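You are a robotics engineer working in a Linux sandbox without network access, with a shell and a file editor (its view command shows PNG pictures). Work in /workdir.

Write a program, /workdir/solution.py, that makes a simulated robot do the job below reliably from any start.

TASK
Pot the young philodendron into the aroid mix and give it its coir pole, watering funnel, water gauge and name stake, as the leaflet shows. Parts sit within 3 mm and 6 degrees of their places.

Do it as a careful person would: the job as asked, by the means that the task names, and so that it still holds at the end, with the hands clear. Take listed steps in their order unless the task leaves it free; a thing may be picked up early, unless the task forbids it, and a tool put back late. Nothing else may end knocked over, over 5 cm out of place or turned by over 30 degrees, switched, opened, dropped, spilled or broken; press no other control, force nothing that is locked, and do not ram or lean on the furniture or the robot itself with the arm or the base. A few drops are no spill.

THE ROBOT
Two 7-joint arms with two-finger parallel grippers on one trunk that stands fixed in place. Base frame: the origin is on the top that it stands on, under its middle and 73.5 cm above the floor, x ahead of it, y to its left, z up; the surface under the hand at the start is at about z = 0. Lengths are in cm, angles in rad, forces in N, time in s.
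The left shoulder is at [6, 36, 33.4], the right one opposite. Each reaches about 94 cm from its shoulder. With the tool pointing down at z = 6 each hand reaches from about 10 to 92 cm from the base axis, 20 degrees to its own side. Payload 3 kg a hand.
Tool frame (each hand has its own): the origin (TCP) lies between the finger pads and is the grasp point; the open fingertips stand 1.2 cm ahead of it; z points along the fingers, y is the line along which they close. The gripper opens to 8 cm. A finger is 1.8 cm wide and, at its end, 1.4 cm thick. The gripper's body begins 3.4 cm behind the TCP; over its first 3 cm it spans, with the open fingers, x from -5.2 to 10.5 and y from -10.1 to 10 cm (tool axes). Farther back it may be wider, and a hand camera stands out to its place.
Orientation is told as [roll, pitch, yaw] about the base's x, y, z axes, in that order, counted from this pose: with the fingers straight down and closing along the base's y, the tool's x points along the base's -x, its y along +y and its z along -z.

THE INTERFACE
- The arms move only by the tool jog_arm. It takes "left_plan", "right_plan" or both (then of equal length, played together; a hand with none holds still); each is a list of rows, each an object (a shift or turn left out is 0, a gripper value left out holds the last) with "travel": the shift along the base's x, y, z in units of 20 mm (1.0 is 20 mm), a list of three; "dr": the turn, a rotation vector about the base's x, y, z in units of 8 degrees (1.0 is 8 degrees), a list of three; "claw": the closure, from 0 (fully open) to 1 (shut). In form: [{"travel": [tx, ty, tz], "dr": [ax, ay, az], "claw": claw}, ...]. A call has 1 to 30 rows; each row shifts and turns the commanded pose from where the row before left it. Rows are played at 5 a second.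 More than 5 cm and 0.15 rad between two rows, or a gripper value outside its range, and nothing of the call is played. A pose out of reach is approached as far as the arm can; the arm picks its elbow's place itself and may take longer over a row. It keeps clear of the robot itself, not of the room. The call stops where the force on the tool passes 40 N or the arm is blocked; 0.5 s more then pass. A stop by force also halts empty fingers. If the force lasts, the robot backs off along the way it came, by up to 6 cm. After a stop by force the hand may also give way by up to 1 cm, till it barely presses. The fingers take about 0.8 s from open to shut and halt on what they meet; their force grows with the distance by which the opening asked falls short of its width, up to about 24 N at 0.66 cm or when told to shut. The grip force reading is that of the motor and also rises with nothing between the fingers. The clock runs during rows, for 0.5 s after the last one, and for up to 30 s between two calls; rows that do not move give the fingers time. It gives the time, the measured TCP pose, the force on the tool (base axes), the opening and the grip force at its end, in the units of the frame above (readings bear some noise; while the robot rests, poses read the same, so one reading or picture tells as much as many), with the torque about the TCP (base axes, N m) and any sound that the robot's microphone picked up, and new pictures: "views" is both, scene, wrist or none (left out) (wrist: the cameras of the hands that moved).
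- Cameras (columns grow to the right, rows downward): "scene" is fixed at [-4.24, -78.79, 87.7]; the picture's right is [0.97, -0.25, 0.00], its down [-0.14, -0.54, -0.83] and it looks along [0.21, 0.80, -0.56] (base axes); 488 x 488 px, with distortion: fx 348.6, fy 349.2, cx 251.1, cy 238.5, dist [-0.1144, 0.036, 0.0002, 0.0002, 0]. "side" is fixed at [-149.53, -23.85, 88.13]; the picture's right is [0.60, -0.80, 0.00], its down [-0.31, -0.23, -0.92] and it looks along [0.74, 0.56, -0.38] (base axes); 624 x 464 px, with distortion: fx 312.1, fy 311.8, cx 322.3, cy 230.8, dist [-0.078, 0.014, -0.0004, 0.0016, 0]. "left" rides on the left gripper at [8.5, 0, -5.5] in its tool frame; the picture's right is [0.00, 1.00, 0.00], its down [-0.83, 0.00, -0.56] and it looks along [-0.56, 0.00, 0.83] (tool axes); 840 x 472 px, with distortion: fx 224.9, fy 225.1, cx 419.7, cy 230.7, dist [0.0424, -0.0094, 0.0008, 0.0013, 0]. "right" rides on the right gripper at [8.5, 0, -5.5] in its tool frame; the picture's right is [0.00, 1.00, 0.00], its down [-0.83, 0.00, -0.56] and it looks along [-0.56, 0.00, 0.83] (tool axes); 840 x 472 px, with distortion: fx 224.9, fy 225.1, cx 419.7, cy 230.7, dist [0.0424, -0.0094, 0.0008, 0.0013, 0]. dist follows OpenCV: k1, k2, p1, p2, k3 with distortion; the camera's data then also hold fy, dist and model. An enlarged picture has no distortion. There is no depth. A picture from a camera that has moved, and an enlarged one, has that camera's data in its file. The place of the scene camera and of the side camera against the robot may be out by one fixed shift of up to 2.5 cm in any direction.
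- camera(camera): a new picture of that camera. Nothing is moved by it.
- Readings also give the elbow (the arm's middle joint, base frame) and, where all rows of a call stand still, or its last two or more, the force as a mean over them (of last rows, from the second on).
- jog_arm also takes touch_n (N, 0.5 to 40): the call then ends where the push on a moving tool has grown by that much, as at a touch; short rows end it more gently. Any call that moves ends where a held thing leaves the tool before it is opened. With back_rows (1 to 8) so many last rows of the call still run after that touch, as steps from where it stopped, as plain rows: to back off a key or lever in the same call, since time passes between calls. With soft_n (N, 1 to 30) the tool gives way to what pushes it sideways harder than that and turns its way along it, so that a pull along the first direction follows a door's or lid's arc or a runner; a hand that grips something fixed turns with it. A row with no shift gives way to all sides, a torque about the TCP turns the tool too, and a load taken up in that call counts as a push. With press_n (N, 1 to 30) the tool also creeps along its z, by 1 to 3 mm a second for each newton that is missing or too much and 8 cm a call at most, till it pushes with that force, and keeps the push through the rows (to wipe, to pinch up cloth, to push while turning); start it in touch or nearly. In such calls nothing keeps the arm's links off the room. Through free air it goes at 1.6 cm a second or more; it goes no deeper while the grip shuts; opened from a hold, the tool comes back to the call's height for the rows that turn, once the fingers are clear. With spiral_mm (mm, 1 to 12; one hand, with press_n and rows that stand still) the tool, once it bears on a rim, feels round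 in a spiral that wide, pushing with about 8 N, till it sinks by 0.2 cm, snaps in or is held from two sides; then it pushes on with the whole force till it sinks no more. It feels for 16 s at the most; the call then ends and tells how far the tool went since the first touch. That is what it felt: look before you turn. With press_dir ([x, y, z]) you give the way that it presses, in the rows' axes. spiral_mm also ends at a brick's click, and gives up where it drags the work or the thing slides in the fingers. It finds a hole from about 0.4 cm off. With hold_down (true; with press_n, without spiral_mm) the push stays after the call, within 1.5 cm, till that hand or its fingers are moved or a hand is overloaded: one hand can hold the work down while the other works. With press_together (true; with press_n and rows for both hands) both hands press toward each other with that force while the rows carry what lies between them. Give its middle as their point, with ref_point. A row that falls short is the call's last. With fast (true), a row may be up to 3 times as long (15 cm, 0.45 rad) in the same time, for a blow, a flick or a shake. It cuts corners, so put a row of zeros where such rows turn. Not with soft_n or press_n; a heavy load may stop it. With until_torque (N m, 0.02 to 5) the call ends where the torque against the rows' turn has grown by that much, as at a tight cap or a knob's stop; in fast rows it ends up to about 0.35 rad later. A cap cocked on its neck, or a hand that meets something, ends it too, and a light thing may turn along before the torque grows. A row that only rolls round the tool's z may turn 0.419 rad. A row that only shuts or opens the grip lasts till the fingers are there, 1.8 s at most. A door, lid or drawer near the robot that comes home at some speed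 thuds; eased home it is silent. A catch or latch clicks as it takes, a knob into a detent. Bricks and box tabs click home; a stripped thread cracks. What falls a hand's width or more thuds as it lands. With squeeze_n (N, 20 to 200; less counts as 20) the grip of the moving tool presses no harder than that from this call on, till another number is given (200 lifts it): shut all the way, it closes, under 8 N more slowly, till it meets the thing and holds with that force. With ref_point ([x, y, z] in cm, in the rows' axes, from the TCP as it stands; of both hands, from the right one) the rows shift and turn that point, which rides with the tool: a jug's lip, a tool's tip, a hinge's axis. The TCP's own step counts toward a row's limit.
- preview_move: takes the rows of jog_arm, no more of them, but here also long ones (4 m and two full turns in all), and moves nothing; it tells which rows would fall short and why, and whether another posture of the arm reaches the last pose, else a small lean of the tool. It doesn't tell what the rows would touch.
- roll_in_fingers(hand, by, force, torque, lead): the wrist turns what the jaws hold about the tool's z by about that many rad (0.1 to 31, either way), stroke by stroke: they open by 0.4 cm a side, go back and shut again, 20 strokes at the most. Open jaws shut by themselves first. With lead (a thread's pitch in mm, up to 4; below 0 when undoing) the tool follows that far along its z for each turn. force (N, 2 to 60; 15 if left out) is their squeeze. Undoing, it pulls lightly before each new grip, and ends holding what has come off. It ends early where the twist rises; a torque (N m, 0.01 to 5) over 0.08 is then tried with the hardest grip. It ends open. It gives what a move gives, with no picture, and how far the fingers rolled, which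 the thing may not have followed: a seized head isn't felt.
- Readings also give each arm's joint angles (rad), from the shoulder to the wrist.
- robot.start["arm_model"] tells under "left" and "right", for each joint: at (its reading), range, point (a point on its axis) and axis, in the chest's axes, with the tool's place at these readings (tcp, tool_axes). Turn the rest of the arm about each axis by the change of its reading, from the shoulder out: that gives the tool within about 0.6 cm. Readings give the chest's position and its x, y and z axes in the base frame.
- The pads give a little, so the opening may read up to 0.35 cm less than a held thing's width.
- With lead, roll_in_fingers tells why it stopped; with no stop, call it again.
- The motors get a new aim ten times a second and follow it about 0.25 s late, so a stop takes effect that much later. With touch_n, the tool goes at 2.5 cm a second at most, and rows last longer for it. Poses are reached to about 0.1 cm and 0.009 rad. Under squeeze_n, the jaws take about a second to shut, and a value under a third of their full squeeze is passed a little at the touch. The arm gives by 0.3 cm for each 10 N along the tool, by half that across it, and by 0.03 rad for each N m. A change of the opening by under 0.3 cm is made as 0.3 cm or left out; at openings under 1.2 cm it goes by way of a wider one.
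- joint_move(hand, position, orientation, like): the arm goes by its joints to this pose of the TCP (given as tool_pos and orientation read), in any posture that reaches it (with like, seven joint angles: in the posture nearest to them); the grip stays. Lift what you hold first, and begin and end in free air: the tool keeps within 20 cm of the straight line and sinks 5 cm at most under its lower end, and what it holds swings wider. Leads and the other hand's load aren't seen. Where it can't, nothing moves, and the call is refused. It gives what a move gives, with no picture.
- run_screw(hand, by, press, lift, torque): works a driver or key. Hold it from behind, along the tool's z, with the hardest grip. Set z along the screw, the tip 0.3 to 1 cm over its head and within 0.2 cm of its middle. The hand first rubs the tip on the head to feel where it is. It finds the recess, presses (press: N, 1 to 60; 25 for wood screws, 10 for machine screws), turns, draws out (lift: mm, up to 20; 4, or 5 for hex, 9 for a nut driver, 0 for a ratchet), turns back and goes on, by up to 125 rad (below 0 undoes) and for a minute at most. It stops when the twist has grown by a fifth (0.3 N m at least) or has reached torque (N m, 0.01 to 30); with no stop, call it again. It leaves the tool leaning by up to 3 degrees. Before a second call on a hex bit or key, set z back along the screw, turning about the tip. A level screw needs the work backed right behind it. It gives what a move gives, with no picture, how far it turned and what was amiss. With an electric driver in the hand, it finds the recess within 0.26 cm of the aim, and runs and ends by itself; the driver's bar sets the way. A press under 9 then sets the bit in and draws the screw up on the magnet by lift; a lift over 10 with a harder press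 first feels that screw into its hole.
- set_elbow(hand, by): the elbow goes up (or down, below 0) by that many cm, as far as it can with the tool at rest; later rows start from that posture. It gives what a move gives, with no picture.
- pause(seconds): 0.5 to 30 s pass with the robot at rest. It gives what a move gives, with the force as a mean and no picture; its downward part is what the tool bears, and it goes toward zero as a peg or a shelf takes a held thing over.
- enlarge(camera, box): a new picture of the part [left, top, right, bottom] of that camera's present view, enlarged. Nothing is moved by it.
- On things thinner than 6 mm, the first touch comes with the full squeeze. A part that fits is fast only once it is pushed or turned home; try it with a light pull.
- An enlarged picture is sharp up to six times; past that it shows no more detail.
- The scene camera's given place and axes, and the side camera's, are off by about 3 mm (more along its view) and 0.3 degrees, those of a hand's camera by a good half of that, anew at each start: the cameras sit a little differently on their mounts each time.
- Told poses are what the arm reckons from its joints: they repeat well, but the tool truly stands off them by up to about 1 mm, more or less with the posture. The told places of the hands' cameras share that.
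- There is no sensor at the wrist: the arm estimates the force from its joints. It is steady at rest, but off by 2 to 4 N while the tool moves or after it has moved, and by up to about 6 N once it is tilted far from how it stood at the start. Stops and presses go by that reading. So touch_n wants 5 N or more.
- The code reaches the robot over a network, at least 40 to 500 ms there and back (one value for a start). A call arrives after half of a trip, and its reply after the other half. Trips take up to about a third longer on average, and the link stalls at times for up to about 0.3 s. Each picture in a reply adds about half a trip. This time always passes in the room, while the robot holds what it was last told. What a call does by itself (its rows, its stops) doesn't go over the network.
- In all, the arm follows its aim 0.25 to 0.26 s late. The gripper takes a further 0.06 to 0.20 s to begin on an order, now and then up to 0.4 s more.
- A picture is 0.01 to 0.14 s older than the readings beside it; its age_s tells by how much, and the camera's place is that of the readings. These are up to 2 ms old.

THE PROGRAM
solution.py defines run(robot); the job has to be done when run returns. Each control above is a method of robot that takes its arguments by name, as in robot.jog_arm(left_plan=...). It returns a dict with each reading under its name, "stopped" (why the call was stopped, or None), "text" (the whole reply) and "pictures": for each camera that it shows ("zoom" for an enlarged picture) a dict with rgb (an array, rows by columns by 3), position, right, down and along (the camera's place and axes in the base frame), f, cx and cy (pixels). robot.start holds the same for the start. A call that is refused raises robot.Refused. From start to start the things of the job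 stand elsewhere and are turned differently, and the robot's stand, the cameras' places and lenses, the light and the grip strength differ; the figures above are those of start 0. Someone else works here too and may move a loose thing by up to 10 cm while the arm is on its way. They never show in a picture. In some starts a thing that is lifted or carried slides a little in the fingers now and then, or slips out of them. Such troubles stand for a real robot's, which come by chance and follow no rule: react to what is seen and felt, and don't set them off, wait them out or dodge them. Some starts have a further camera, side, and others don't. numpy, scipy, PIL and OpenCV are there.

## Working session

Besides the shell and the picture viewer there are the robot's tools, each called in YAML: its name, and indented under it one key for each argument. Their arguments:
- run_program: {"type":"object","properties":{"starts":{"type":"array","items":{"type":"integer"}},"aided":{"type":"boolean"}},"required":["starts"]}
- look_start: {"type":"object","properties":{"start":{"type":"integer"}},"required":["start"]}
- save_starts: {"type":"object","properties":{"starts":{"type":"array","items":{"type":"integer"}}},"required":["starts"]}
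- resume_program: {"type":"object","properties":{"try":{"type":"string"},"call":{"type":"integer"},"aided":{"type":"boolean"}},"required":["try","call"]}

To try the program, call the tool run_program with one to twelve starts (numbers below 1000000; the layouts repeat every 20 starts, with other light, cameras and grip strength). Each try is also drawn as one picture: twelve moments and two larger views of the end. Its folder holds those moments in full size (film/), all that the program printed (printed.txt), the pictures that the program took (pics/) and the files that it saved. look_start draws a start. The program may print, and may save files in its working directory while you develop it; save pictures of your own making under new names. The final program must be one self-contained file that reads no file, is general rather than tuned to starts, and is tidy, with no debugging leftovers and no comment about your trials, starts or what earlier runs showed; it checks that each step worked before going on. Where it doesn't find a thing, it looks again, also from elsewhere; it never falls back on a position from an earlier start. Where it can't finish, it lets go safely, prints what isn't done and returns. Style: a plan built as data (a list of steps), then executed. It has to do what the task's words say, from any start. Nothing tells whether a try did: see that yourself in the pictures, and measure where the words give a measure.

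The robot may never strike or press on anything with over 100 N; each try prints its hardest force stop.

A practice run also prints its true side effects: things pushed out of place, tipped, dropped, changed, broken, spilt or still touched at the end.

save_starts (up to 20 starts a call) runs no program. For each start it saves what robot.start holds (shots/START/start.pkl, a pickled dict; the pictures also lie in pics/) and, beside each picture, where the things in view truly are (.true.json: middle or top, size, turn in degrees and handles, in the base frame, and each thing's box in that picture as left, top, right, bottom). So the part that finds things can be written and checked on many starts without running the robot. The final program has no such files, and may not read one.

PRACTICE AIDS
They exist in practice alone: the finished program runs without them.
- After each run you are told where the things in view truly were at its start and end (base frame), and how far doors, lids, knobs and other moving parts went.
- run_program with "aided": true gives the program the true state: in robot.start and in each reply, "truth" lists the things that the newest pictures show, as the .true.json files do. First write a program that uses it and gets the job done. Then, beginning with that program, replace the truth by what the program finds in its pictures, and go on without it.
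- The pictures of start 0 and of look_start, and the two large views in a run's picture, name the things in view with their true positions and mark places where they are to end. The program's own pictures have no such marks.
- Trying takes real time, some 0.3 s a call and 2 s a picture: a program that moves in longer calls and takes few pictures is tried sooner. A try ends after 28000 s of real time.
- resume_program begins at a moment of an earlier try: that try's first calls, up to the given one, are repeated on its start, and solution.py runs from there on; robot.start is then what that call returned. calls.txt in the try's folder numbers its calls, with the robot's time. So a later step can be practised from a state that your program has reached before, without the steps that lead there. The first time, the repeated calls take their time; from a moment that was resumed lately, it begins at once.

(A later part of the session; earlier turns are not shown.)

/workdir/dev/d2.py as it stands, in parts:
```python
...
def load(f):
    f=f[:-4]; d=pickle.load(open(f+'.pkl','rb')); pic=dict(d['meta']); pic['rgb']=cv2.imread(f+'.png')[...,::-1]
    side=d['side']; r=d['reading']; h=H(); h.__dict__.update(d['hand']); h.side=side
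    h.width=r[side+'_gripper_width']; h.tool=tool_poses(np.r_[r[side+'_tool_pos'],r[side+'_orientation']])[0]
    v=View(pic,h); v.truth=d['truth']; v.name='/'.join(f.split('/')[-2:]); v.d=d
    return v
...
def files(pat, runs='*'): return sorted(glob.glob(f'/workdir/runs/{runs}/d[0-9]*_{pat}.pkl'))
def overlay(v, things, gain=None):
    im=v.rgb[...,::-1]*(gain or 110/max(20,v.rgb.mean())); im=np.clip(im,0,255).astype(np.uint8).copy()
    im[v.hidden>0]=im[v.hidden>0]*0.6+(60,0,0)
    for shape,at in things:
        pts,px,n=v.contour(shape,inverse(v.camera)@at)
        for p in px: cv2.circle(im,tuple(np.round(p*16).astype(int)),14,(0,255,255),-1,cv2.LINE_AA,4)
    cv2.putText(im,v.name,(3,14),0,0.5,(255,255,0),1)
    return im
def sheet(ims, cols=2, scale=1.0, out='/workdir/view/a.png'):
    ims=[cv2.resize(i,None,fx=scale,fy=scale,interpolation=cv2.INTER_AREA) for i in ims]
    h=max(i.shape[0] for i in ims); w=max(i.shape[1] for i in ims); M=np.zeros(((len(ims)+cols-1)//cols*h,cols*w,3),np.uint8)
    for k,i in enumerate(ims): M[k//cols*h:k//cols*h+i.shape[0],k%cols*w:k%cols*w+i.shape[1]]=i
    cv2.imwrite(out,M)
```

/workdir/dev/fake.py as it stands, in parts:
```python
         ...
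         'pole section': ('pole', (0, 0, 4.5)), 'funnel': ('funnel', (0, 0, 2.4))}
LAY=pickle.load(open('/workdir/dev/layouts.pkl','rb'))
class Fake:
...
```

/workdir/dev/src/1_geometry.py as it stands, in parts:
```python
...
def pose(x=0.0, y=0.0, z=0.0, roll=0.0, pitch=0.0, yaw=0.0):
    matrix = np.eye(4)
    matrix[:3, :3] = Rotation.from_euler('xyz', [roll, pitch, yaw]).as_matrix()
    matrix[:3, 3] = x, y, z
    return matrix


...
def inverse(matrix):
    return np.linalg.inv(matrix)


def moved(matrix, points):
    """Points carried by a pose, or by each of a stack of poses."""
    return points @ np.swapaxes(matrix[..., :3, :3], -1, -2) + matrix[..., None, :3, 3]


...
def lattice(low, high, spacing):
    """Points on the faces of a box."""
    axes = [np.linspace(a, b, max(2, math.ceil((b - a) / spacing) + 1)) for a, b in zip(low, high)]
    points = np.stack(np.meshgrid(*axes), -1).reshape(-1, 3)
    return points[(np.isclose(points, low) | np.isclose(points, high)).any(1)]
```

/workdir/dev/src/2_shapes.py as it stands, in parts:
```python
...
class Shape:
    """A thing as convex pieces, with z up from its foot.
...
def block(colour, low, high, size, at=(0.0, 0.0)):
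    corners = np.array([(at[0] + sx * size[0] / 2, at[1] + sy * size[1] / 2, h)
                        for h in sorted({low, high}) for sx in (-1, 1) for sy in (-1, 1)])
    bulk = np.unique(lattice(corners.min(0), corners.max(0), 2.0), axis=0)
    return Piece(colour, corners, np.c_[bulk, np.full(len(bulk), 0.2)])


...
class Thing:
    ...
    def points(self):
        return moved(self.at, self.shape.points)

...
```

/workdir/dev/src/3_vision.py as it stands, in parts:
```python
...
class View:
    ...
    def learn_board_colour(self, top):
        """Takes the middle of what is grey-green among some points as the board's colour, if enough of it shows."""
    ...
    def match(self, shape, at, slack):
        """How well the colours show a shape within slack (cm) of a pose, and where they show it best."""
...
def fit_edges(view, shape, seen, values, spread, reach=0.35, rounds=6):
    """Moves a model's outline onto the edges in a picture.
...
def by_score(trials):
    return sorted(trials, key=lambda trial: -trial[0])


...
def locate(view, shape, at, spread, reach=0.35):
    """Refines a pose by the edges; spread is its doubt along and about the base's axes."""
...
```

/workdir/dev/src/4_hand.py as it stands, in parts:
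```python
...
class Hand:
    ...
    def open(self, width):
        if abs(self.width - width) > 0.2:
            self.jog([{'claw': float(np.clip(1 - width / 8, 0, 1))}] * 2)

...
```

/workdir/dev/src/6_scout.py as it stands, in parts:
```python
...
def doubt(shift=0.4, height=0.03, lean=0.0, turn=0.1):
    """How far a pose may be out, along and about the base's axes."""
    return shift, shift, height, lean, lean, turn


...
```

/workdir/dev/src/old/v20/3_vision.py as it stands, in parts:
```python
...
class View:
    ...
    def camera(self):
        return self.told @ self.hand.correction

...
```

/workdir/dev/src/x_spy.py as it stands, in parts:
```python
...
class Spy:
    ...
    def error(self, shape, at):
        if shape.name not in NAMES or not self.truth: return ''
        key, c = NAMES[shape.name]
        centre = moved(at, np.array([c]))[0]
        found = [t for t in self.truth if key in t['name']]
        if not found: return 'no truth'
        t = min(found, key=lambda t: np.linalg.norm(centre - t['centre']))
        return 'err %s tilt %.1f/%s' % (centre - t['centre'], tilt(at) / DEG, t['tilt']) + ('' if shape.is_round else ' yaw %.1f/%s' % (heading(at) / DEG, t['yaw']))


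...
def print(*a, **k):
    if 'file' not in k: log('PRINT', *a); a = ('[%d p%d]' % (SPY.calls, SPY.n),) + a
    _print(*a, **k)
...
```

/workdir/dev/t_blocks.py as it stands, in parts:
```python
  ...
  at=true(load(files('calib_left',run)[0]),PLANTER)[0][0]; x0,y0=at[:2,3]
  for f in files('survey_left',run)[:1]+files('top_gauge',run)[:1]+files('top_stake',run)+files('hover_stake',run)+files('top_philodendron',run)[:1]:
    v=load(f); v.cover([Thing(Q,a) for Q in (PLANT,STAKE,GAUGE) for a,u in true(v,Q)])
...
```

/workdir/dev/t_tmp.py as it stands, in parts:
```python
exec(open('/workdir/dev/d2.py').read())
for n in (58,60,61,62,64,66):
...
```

View /workdir/view/a.png

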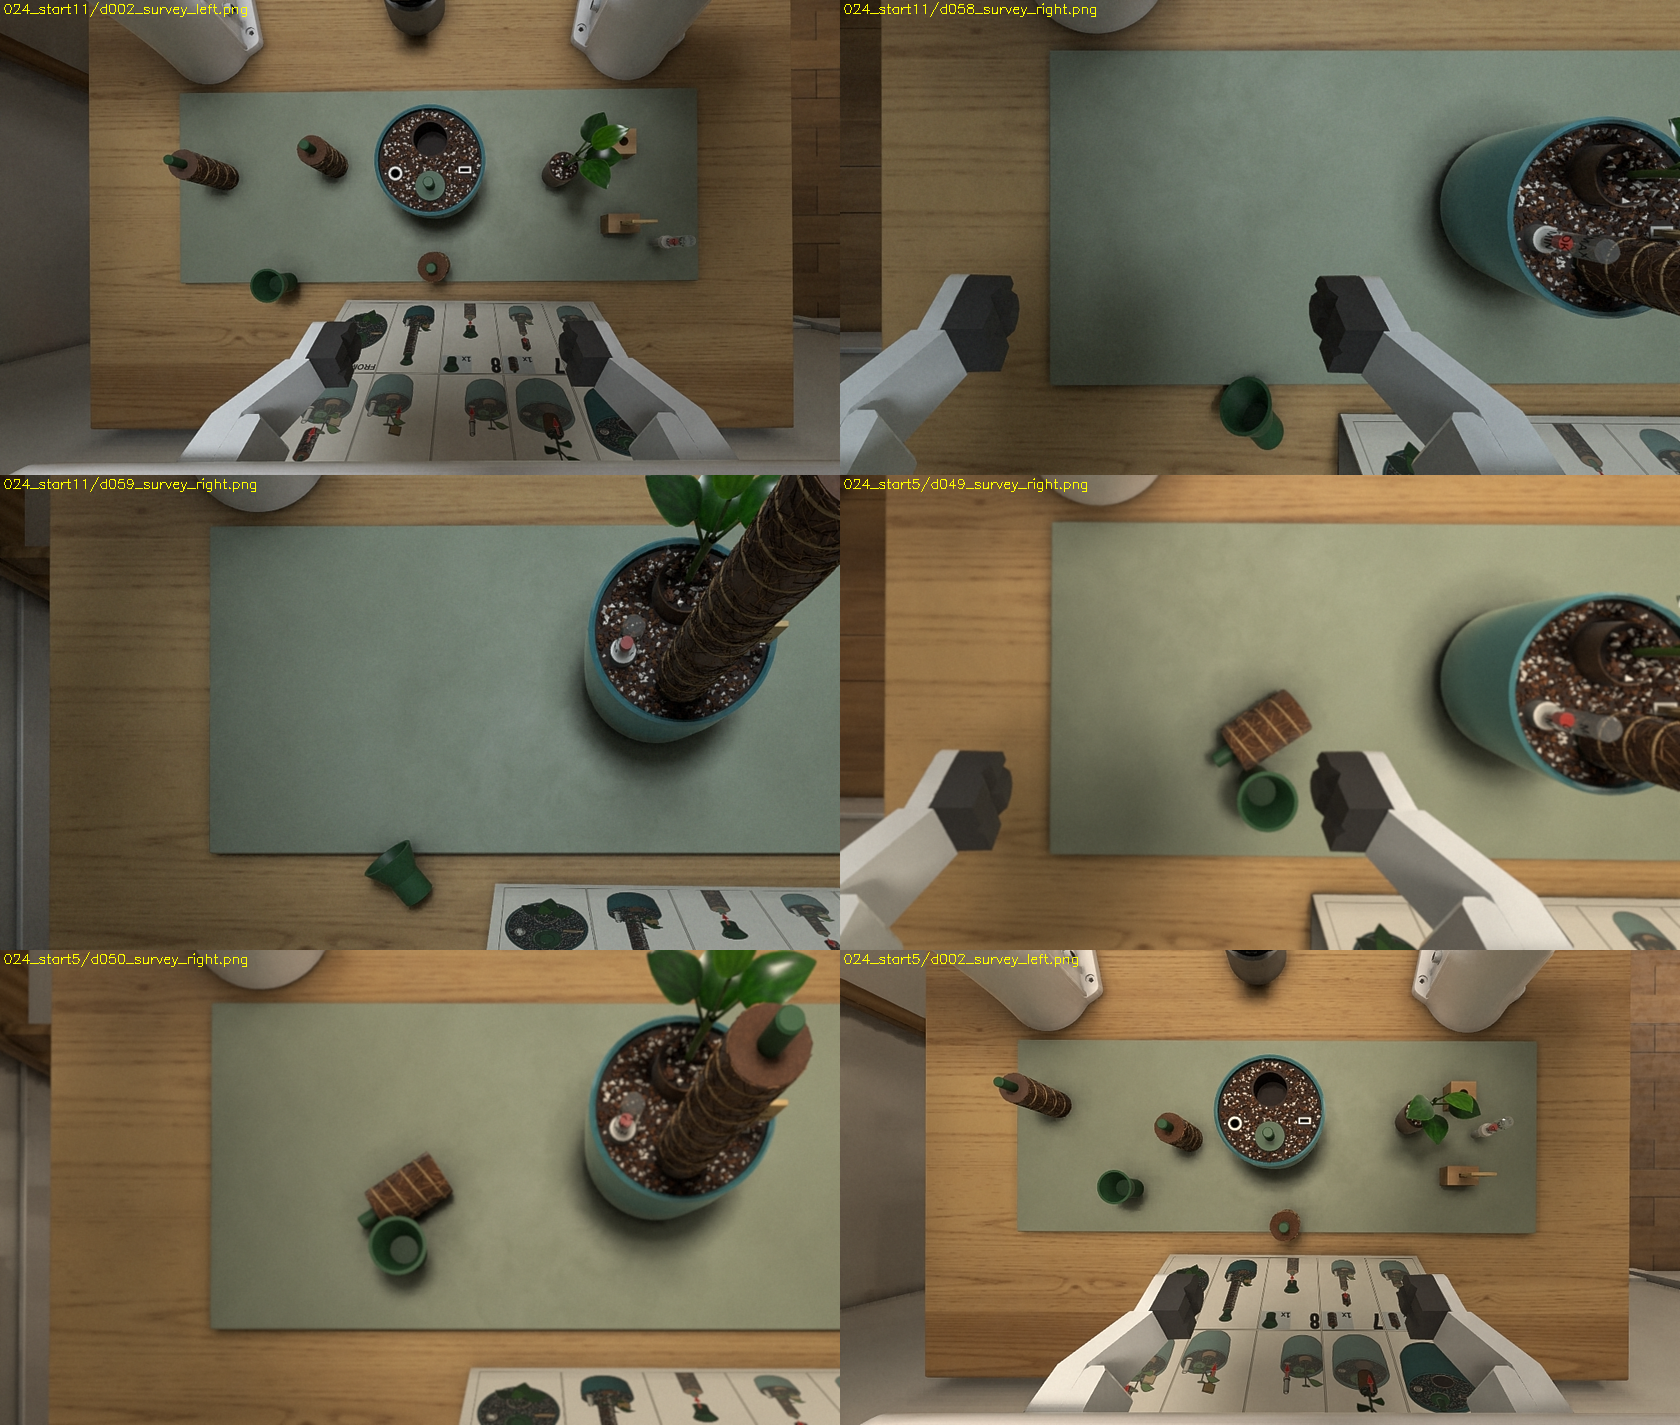

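```bash
cd /workdir; cat > dev/t_leaf.py <<'EOF'
exec(open('/workdir/dev/d2.py').read())
LAY=pickle.load(open('/workdir/dev/layouts.pkl','rb'))
print([t for t in LAY[0] if 'leaflet' in t['name']])
def sheet_shape(w,h):
    return Shape('leaflet',(block('white',0,0,(w,h),at=(0,h/2)),))
ims=[]
for f in files('survey_left','02[2-4]*'):
    if 'd002' not in f: continue
    v=load(f); s=int(f.split('start')[1].split('/')[0])
    L=[t for t in LAY[s] if 'leaflet' in t['name']]; P=[t for t in LAY[s] if 'planter' in t['name']]
    if not L or not P: print(s,'no truth'); continue
    L=L[0];P=P[0]
    base=pose(P['centre'][0]+1.2,P['centre'][1],0,yaw=-90*DEG)
    def seen(x):
        return inverse(v.camera)@base@pose(x[0],x[1],0,yaw=x[2])@pose(roll=x[3])@np.diag([x[4]/44,1,1,1])
    S=sheet_shape(44,28)
    fits=[fit_edges(v,S,seen,[dx,19.2,0,60*DEG,44],[2,1.5,.05,.05,2],reach=1.5) for dx in range(-8,9,2)]
    fits.sort(key=lambda f:-f.support); b=fits[0]
    print(s,np.array([f.support for f in fits]),b.values*(1,1,1/DEG,1/DEG,1),'truth',np.subtract(L['centre'],base[:3,3]),L['yaw'])
    if len(ims)<4: ims.append(overlay(v,[(S,v.camera@seen(b.values))]))
sheet(ims,2)
EOF
python dev/t_leaf.py
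```

```text
[{'name': 'leaflet', 'centre': [66.2, 7.3, 13.3], 'size': [42.0, 19.3, 26.5], 'yaw': -91.0, 'tilt': 0, 'foot_top_z': [0.0, 26.5], 'box': [440, 197, 519, 255]}]
10 [0.94 0.84 0.68 0.67 0.65 0.54 0.5  0.37 0.36] [ 2.05 19.42  1.3  59.67 42.44] truth [29.2 -1.7 13.3] -89.0
11 [0.94 0.81 0.66 0.57 0.57 0.52 0.39 0.34 0.33] [-5.43 19.56 -0.45 59.91 42.42] truth [29.2  5.3 13.3] -91.0
12 [0.91 0.82 0.66 0.64 0.5  0.47 0.37 0.35 0.34] [-0.48 19.86 -1.22 59.9  42.5 ] truth [29.5  0.3 13.3] -91.0
3 [0.84 0.65 0.63 0.6  0.51 0.45 0.37 0.34 0.28] [-8.3  19.21  1.17 59.96 44.31] truth [28.9  9.5 13.3] -89.0
7 no truth
9 [0.94 0.82 0.73 0.65 0.54 0.52 0.46 0.39 0.37] [-1.89 20.02  0.75 59.95 42.48] truth [29.6  2.1 13.3] -89.0
10 [0.93 0.83 0.68 0.63 0.61 0.53 0.51 0.37 0.36] [ 2.04 19.43  1.22 59.67 42.44] truth [29.2 -1.7 13.3] -89.0
11 [0.94 0.81 0.66 0.57 0.57 0.52 0.39 0.34 0.33] [-5.42 19.58 -0.45 59.92 42.42] truth [29.2  5.3 13.3] -91.0
13 [0.71 0.71 0.68 0.58 0.51 0.42 0.42 0.39 0.35] [-7.99 20.14 -0.24 60.   44.  ] truth [29.8 -5.  13.3] -90.0
14 [0.95 0.95 0.45 0.41 0.39 0.39 0.34 0.34 0.33] [-1.63 18.29  0.08 59.93 42.38] truth [27.9  1.6 13.3] -90.0
15 [0.72 0.65 0.63 0.59 0.56 0.52 0.47 0.46 0.38] [ 3.05 20.19  2.56 60.17 45.1 ] truth [29.7 -3.8 13.3] -88.0
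16 [0.43 0.33 0.3  0.29 0.29 0.22 0.21 0.21 0.19] [-8.02 20.95 -0.49 60.12 44.12] truth [30.4 -0.5 13.3] -90.0
17 no truth
18 [0.74 0.63 0.59 0.58 0.57 0.55 0.49 0.39 0.38] [ 2.68 19.32  1.91 59.97 44.  ] truth [29.  -3.1 13.3] -88.0
19 [0.93 0.79 0.78 0.57 0.55 0.43 0.35 0.35 0.34] [ 0.97 19.28 -1.65 59.97 42.47] truth [28.9 -1.2 13.3] -92.0
0 [0.95 0.95 0.95 0.95 0.79 0.57 0.5  0.45 0.3 ] [-1.98 20.45 -0.55 60.   44.  ] truth [30.   3.8 13.3] -91.0
1 [0.68 0.65 0.57 0.43 0.36 0.34 0.33 0.33 0.3 ] [ 0.83 19.7   2.44 60.02 43.75] truth [29.4 -1.2 13.3] -88.0
11 [0.93 0.82 0.65 0.6  0.54 0.49 0.41 0.34 0.32] [-5.47 19.55 -0.42 59.9  42.46] truth [29.2  5.3 13.3] -91.0
2 [0.68 0.68 0.67 0.65 0.59 0.5  0.39 0.38 0.33] [-8.03 19.97  1.31 60.   44.  ] truth [30.  -4.9 13.3] -89.0
4 [0.95 0.95 0.82 0.68 0.53 0.44 0.36 0.35 0.34] [-1.46 18.65  0.34 59.86 42.5 ] truth [28.2  1.5 13.3] -90.0
5 [0.85 0.78 0.68 0.66 0.56 0.56 0.45 0.45 0.37] [-3.6  20.41 -0.15 60.07 44.4 ] truth [29.9  2.9 13.3] -90.0
6 [0.95 0.95 0.95 0.94 0.78 0.76 0.47 0.45 0.36] [-1.92 20.05 -2.99 60.   44.  ] truth [29.5 -0.1 13.3] -93.0
8 [0.75 0.57 0.54 0.51 0.41 0.33 0.31 0.3  0.25] [-2.33 20.64 -0.79 60.34 45.06] truth [30.3  3.7 13.3] -91.0
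```

```bash
cd /workdir; cat > dev/t_leaf.py <<'EOF'
exec(open('/workdir/dev/d2.py').read())
LAY=pickle.load(open('/workdir/dev/layouts.pkl','rb'))
c=block('white',0,0,(42.4,30.6),at=(0,15.3))
LEAFLET=Shape('leaflet',(c._replace(points=moved(pose(roll=60*DEG),c.points)),))
c=block('white',0,0,(42.4,10),at=(0,5))
LOW=Shape('leaflet',(c._replace(points=moved(pose(roll=60*DEG),c.points)),))
ims=[]
for f in files('survey_left','02[2-4]*'):
    if 'd002' not in f: continue
    v=load(f); s=int(f.split('start')[1].split('/')[0])
    L=[t for t in LAY[s] if 'leaflet' in t['name']]; P=[t for t in LAY[s] if 'planter' in t['name']]
    if not L or not P: continue
    L=L[0];P=P[0]
    base=pose(P['centre'][0]+1.2,P['centre'][1],0,yaw=-90*DEG)
    v.learn_board_colour(moved(base,lattice(BOARD.points[0], BOARD.points[-1], 2.0)))
    t0=time.time()
    fits=[]
    for dx in range(-12,13,2):
        sup,at=locate(v,LEAFLET,base@pose(dx,19.5),doubt(1.5,0,turn=.05),1.5)
        fits.append((sup*math.sqrt(max(0,v.match(LEAFLET,at,.1)[0])),at,sup))
    fits=by_score(fits); b=fits[0]
    tr=pose(*L['centre'][:2],yaw=L['yaw']*DEG)
    print(s,np.array([f[0] for f in fits]),'%.2f'%b[2],(inverse(tr)@b[1])[:2,3],'%.1fs'%(time.time()-t0))
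    if s in(13,16,2,3): ims.append(overlay(v,[(LEAFLET,b[1])]))
sheet(ims,2)
EOF
python dev/t_leaf.py
```

```text
10 [0.46 0.31 0.31 0.31 0.3  0.23 0.22 0.18 0.16 0.14 0.14 0.13 0.09] 0.93 [ 0.18 -9.77] 0.4s
11 [0.4  0.4  0.29 0.23 0.22 0.22 0.21 0.2  0.15 0.11 0.11 0.09 0.09] 0.94 [ 0.04 -9.64] 0.4s
12 [0.43 0.29 0.27 0.26 0.22 0.21 0.2  0.16 0.14 0.13 0.12 0.09 0.09] 0.90 [ 0.01 -9.65] 0.4s
3 [0.44 0.31 0.29 0.26 0.25 0.23 0.19 0.17 0.15 0.11 0.1  0.08 0.07] 0.89 [ 0.03 -9.7 ] 0.4s
9 [0.42 0.35 0.32 0.25 0.23 0.22 0.21 0.2  0.17 0.15 0.1  0.1  0.09] 0.94 [ 0.05 -9.59] 0.4s
10 [0.47 0.32 0.31 0.3  0.3  0.25 0.22 0.18 0.17 0.15 0.14 0.13 0.09] 0.93 [ 0.17 -9.76] 0.4s
11 [0.4  0.4  0.29 0.22 0.22 0.22 0.2  0.2  0.15 0.11 0.1  0.1  0.09] 0.94 [ 0.04 -9.62] 0.4s
13 [0.35 0.35 0.2  0.2  0.2  0.14 0.14 0.12 0.11 0.1  0.1  0.09 0.09] 0.95 [ 0.21 -9.71] 0.4s
14 [0.41 0.23 0.23 0.16 0.14 0.14 0.13 0.11 0.11 0.1  0.08 0.06 0.06] 0.95 [-0.01 -9.6 ] 0.4s
15 [0.39 0.29 0.27 0.27 0.25 0.22 0.2  0.18 0.15 0.14 0.14 0.13 0.12] 0.88 [ 0.2  -9.49] 0.4s
16 [0.36 0.35 0.35 0.26 0.25 0.24 0.22 0.17 0.17 0.15 0.15 0.11 0.11] 0.94 [ 1.51 -9.53] 0.4s
18 [0.42 0.42 0.26 0.25 0.23 0.23 0.19 0.18 0.14 0.14 0.14 0.13 0.13] 0.93 [-0.   -9.67] 0.3s
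19 [0.38 0.38 0.27 0.26 0.26 0.19 0.17 0.14 0.1  0.1  0.09 0.09 0.06] 0.92 [ 0.08 -9.64] 0.3s
0 [0.33 0.33 0.33 0.33 0.26 0.25 0.18 0.15 0.15 0.15 0.09 0.08 0.06] 0.95 [-4.02 -9.57] 0.3s
1 [0.36 0.36 0.11 0.09 0.09 0.09 0.09 0.09 0.09 0.08 0.08 0.08 0.03] 0.92 [ 0.07 -9.66] 0.3s
11 [0.4  0.4  0.3  0.23 0.22 0.21 0.2  0.2  0.13 0.12 0.11 0.1  0.09] 0.93 [-0.01 -9.66] 0.3s
2 [0.37 0.37 0.21 0.2  0.2  0.19 0.14 0.13 0.12 0.11 0.09 0.09 0.09] 0.95 [ 0.25 -9.73] 0.3s
4 [0.4  0.32 0.31 0.31 0.29 0.23 0.2  0.13 0.12 0.11 0.09 0.07 0.07] 0.94 [ 0.   -9.57] 0.3s
5 [0.43 0.43 0.33 0.27 0.25 0.24 0.21 0.2  0.18 0.17 0.11 0.11 0.09] 0.93 [ 0.25 -9.5 ] 0.4s
6 [0.36 0.35 0.34 0.34 0.27 0.27 0.25 0.19 0.15 0.15 0.11 0.1  0.08] 0.95 [ 0.13 -9.54] 0.3s
8 [0.36 0.21 0.21 0.2  0.14 0.13 0.1  0.1  0.08 0.07 0.06 0.05 0.04] 0.95 [ 0.19 -9.65] 0.4s
```

View /workdir/view/a.png

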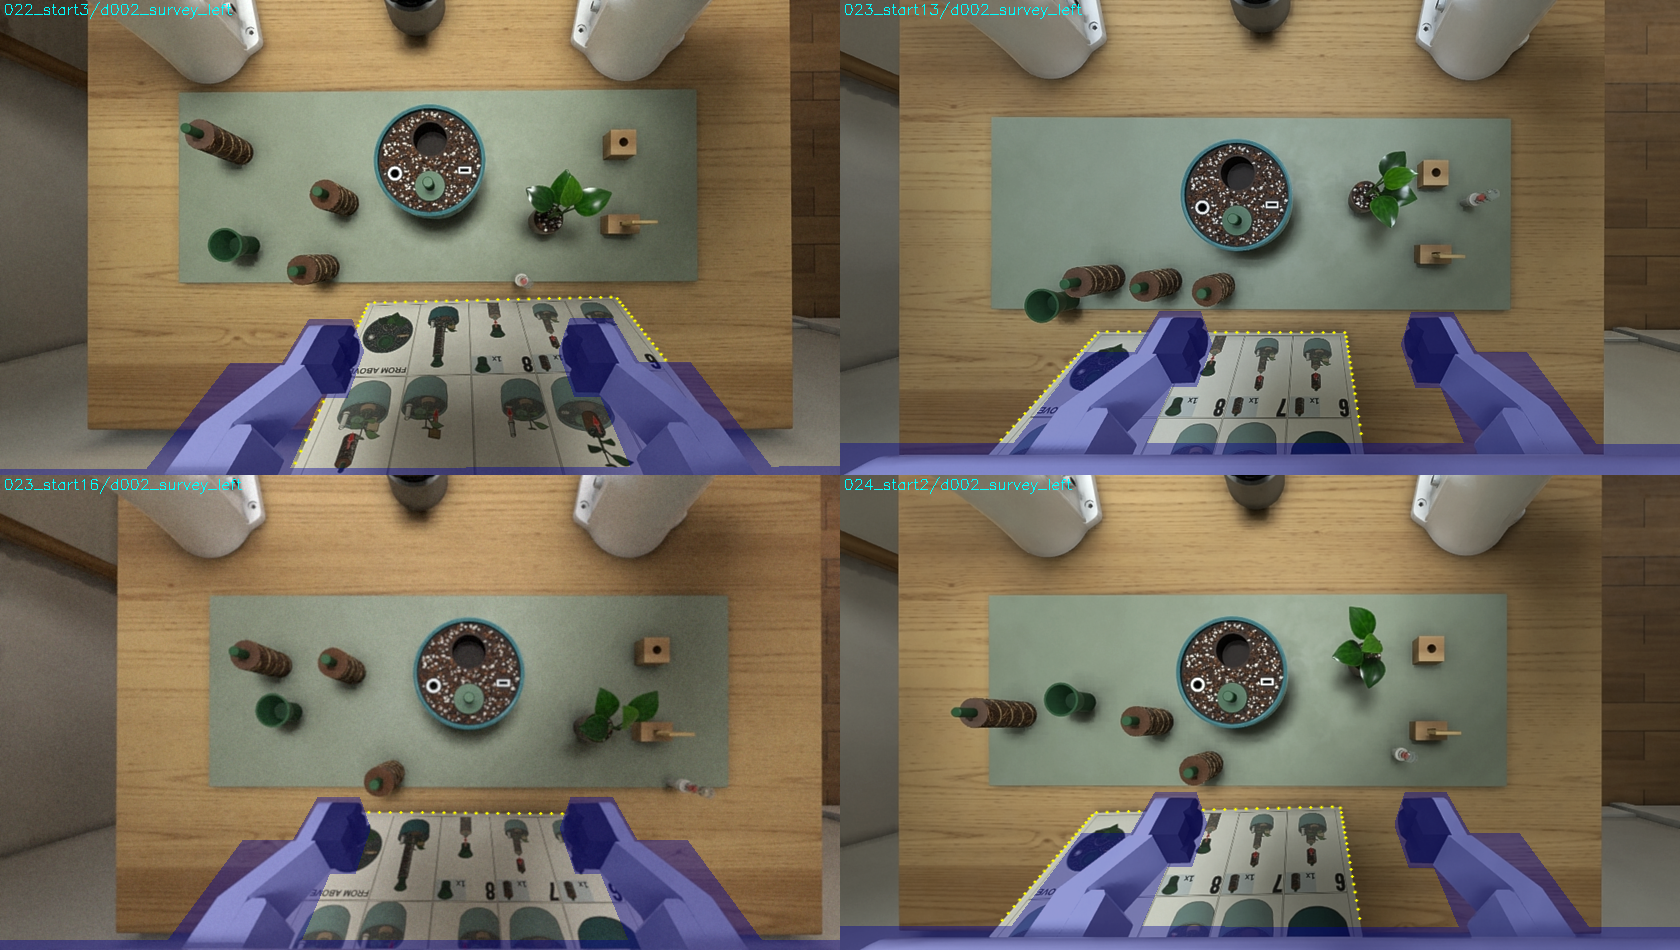

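```bash
cd /workdir; for r in runs/02[0-4]_start*; do grep -n -B0 -E "left the tool" $r/log.txt | grep -v PRINT | while IFS=: read n rest; do part=$(awk -v n=$n 'NR>n && /PRINT/{print $4,$5; exit}' $r/log.txt); land=$(awk -v n=$n 'NR>n && /SIGHT/{print; exit}' $r/log.txt | cut -d']' -f2- | cut -c1-95); echo "${r#runs/} $part | $(echo $rest | cut -d' ' -f6-9 | cut -c1-24) |$land"; done; done | cut -c1-190
```

```text
020_start8 first pole | [48.49 -2.07 10.2 ] | SIGHT pole True [ 35.45 -37.32   0.9 ] err [ 0.05 -0.02 -0.  ] tilt 0.0/0 
020_start8 first pole |  | SIGHT philodendron True [45.13 12.1   0.89] err [-0.04  0.06 -0.01] tilt 0.0/0 yaw 135.2/135.0
020_start8 first pole | [ 36.31 -27.15 24. | SIGHT pole True [48.48 -2.12  0.89] err [-0.02 -0.02 -0.01] tilt 0.0/0 
020_start8 first pole |  | SIGHT philodendron True [45.13 12.1   0.89] err [-0.04  0.06 -0.01] tilt 0.0/0 yaw 135.2/135.0
020_start9 water gauge: | [33.37 21.07 22.04] [ |
020_start9 water gauge: |  | SIGHT philodendron True [36.88 21.83  0.9 ] err [-0.   -0.01 -0.  ] tilt 0.0/0 yaw 16.7/17.0 
021_start10 philodendron: the | [25.27 3.33 26.73] [ | SIGHT planter True [29.81  3.49  0.88] err [-0.19 -0.01 -0.02] tilt 0.0/0 yaw -90.0/-90.0 
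023_start11 funnel: the | [ 42.01 -14.29 41.17] | SIGHT funnel False [ 33.89 -17.54   0.89] err [-1.11 -1.64 -0.01] tilt 0.0/180 
023_start11 funnel: the |  | SIGHT philodendron True [29.55 23.14  0.89] err [-0.07  0.09 -0.01] tilt 0.0/0 yaw -175.3/-175
023_start16 third pole | [ 31.85 -23.36 32.95] | SIGHT pole True [ 31.3  -23.47   0.92] err [-0.    0.03  0.02] tilt 0.0/0 
023_start16 water gauge: |  | SIGHT philodendron True [42.36 28.05  0.89] err [ 0.06 -0.1  -0.01] tilt 0.0/0 yaw -55.9/-56.0
024_start0 funnel: the | [ 38.83 -30. 27.07] | SIGHT funnel True [ 35.85 -29.99   2.4 ] err [ 0.1   0.07 -0.1 ] tilt 78.0/78 
024_start0 funnel: the |  | SIGHT philodendron True [37.74 18.69  0.91] err [ 0.03 -0.02  0.01] tilt 0.0/0 yaw 165.2/165.0
024_start0 funnel: the |  | SIGHT philodendron True [37.74 18.69  0.91] err [ 0.03 -0.02  0.01] tilt 0.0/0 yaw 165.2/165.0
024_start0 funnel: the | [ 40.38 -29.87 17.63] | SIGHT funnel True [ 38.43 -29.97   2.41] err [ 0.08 -0.01 -0.09] tilt 78.0/78 
024_start0 funnel: the |  | SIGHT philodendron True [37.74 18.69  0.91] err [ 0.03 -0.02  0.01] tilt 0.0/0 yaw 165.2/165.0
024_start0 funnel: the |  | SIGHT philodendron True [37.74 18.69  0.91] err [ 0.03 -0.02  0.01] tilt 0.0/0 yaw 165.2/165.0
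024_start0 funnel: the | [ 38.39 -29.1 39.25] | SIGHT funnel True [ 39.42 -32.01   2.42] err [ 0.06  0.05 -0.08] tilt 78.0/78 
024_start0 funnel: the |  | SIGHT philodendron True [37.74 18.69  0.91] err [ 0.03 -0.02  0.01] tilt 0.0/0 yaw 165.2/165.0
024_start11 funnel: the | [ 47.17 -21.88 38.29] |
024_start11 funnel: the |  | SIGHT philodendron True [29.55 23.13  0.89] err [-0.07  0.08 -0.01] tilt 0.0/0 yaw -175.3/-175
024_start5 third pole | [ 32.48 -11.66 35.11] |
024_start5 third pole |  | SIGHT philodendron True [28.85 25.38  0.93] err [ 0.11 -0.03  0.03] tilt 0.0/0 yaw 102.9/103.0
024_start8 water gauge: | [39.52 18.9 22.02] [-0.3 | SIGHT gauge True [39.94 22.11  0.87] err [-0.06  0.01 -0.03] tilt 0.0/0 
024_start8 water gauge: |  | SIGHT philodendron True [45.16 12.08  0.87] err [-0.02  0.05 -0.03] tilt 0.0/0 yaw 135.3/135.0
024_start8 water gauge: |  | SIGHT philodendron True [45.16 12.08  0.87] err [-0.02  0.05 -0.03] tilt 0.0/0 yaw 135.3/135.0
024_start8 water gauge: | [39.88 22.06 19.31] [ | SIGHT gauge True [39.79 21.91  0.86] err [-0.01  0.01 -0.04] tilt 0.0/0 
024_start8 water gauge: |  | SIGHT philodendron True [45.16 12.08  0.87] err [-0.02  0.05 -0.03] tilt 0.0/0 yaw 135.3/135.0
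024_start8 funnel: the | [ 46.98 -32.37 37.93] | SIGHT funnel True [ 40.1  -23.36   2.43] err [ 0.07 -0.02 -0.07] tilt 78.0/78 
024_start8 water gauge: |  | SIGHT philodendron True [45.16 12.08  0.87] err [-0.02  0.05 -0.03] tilt 0.0/0 yaw 135.3/135.0
```

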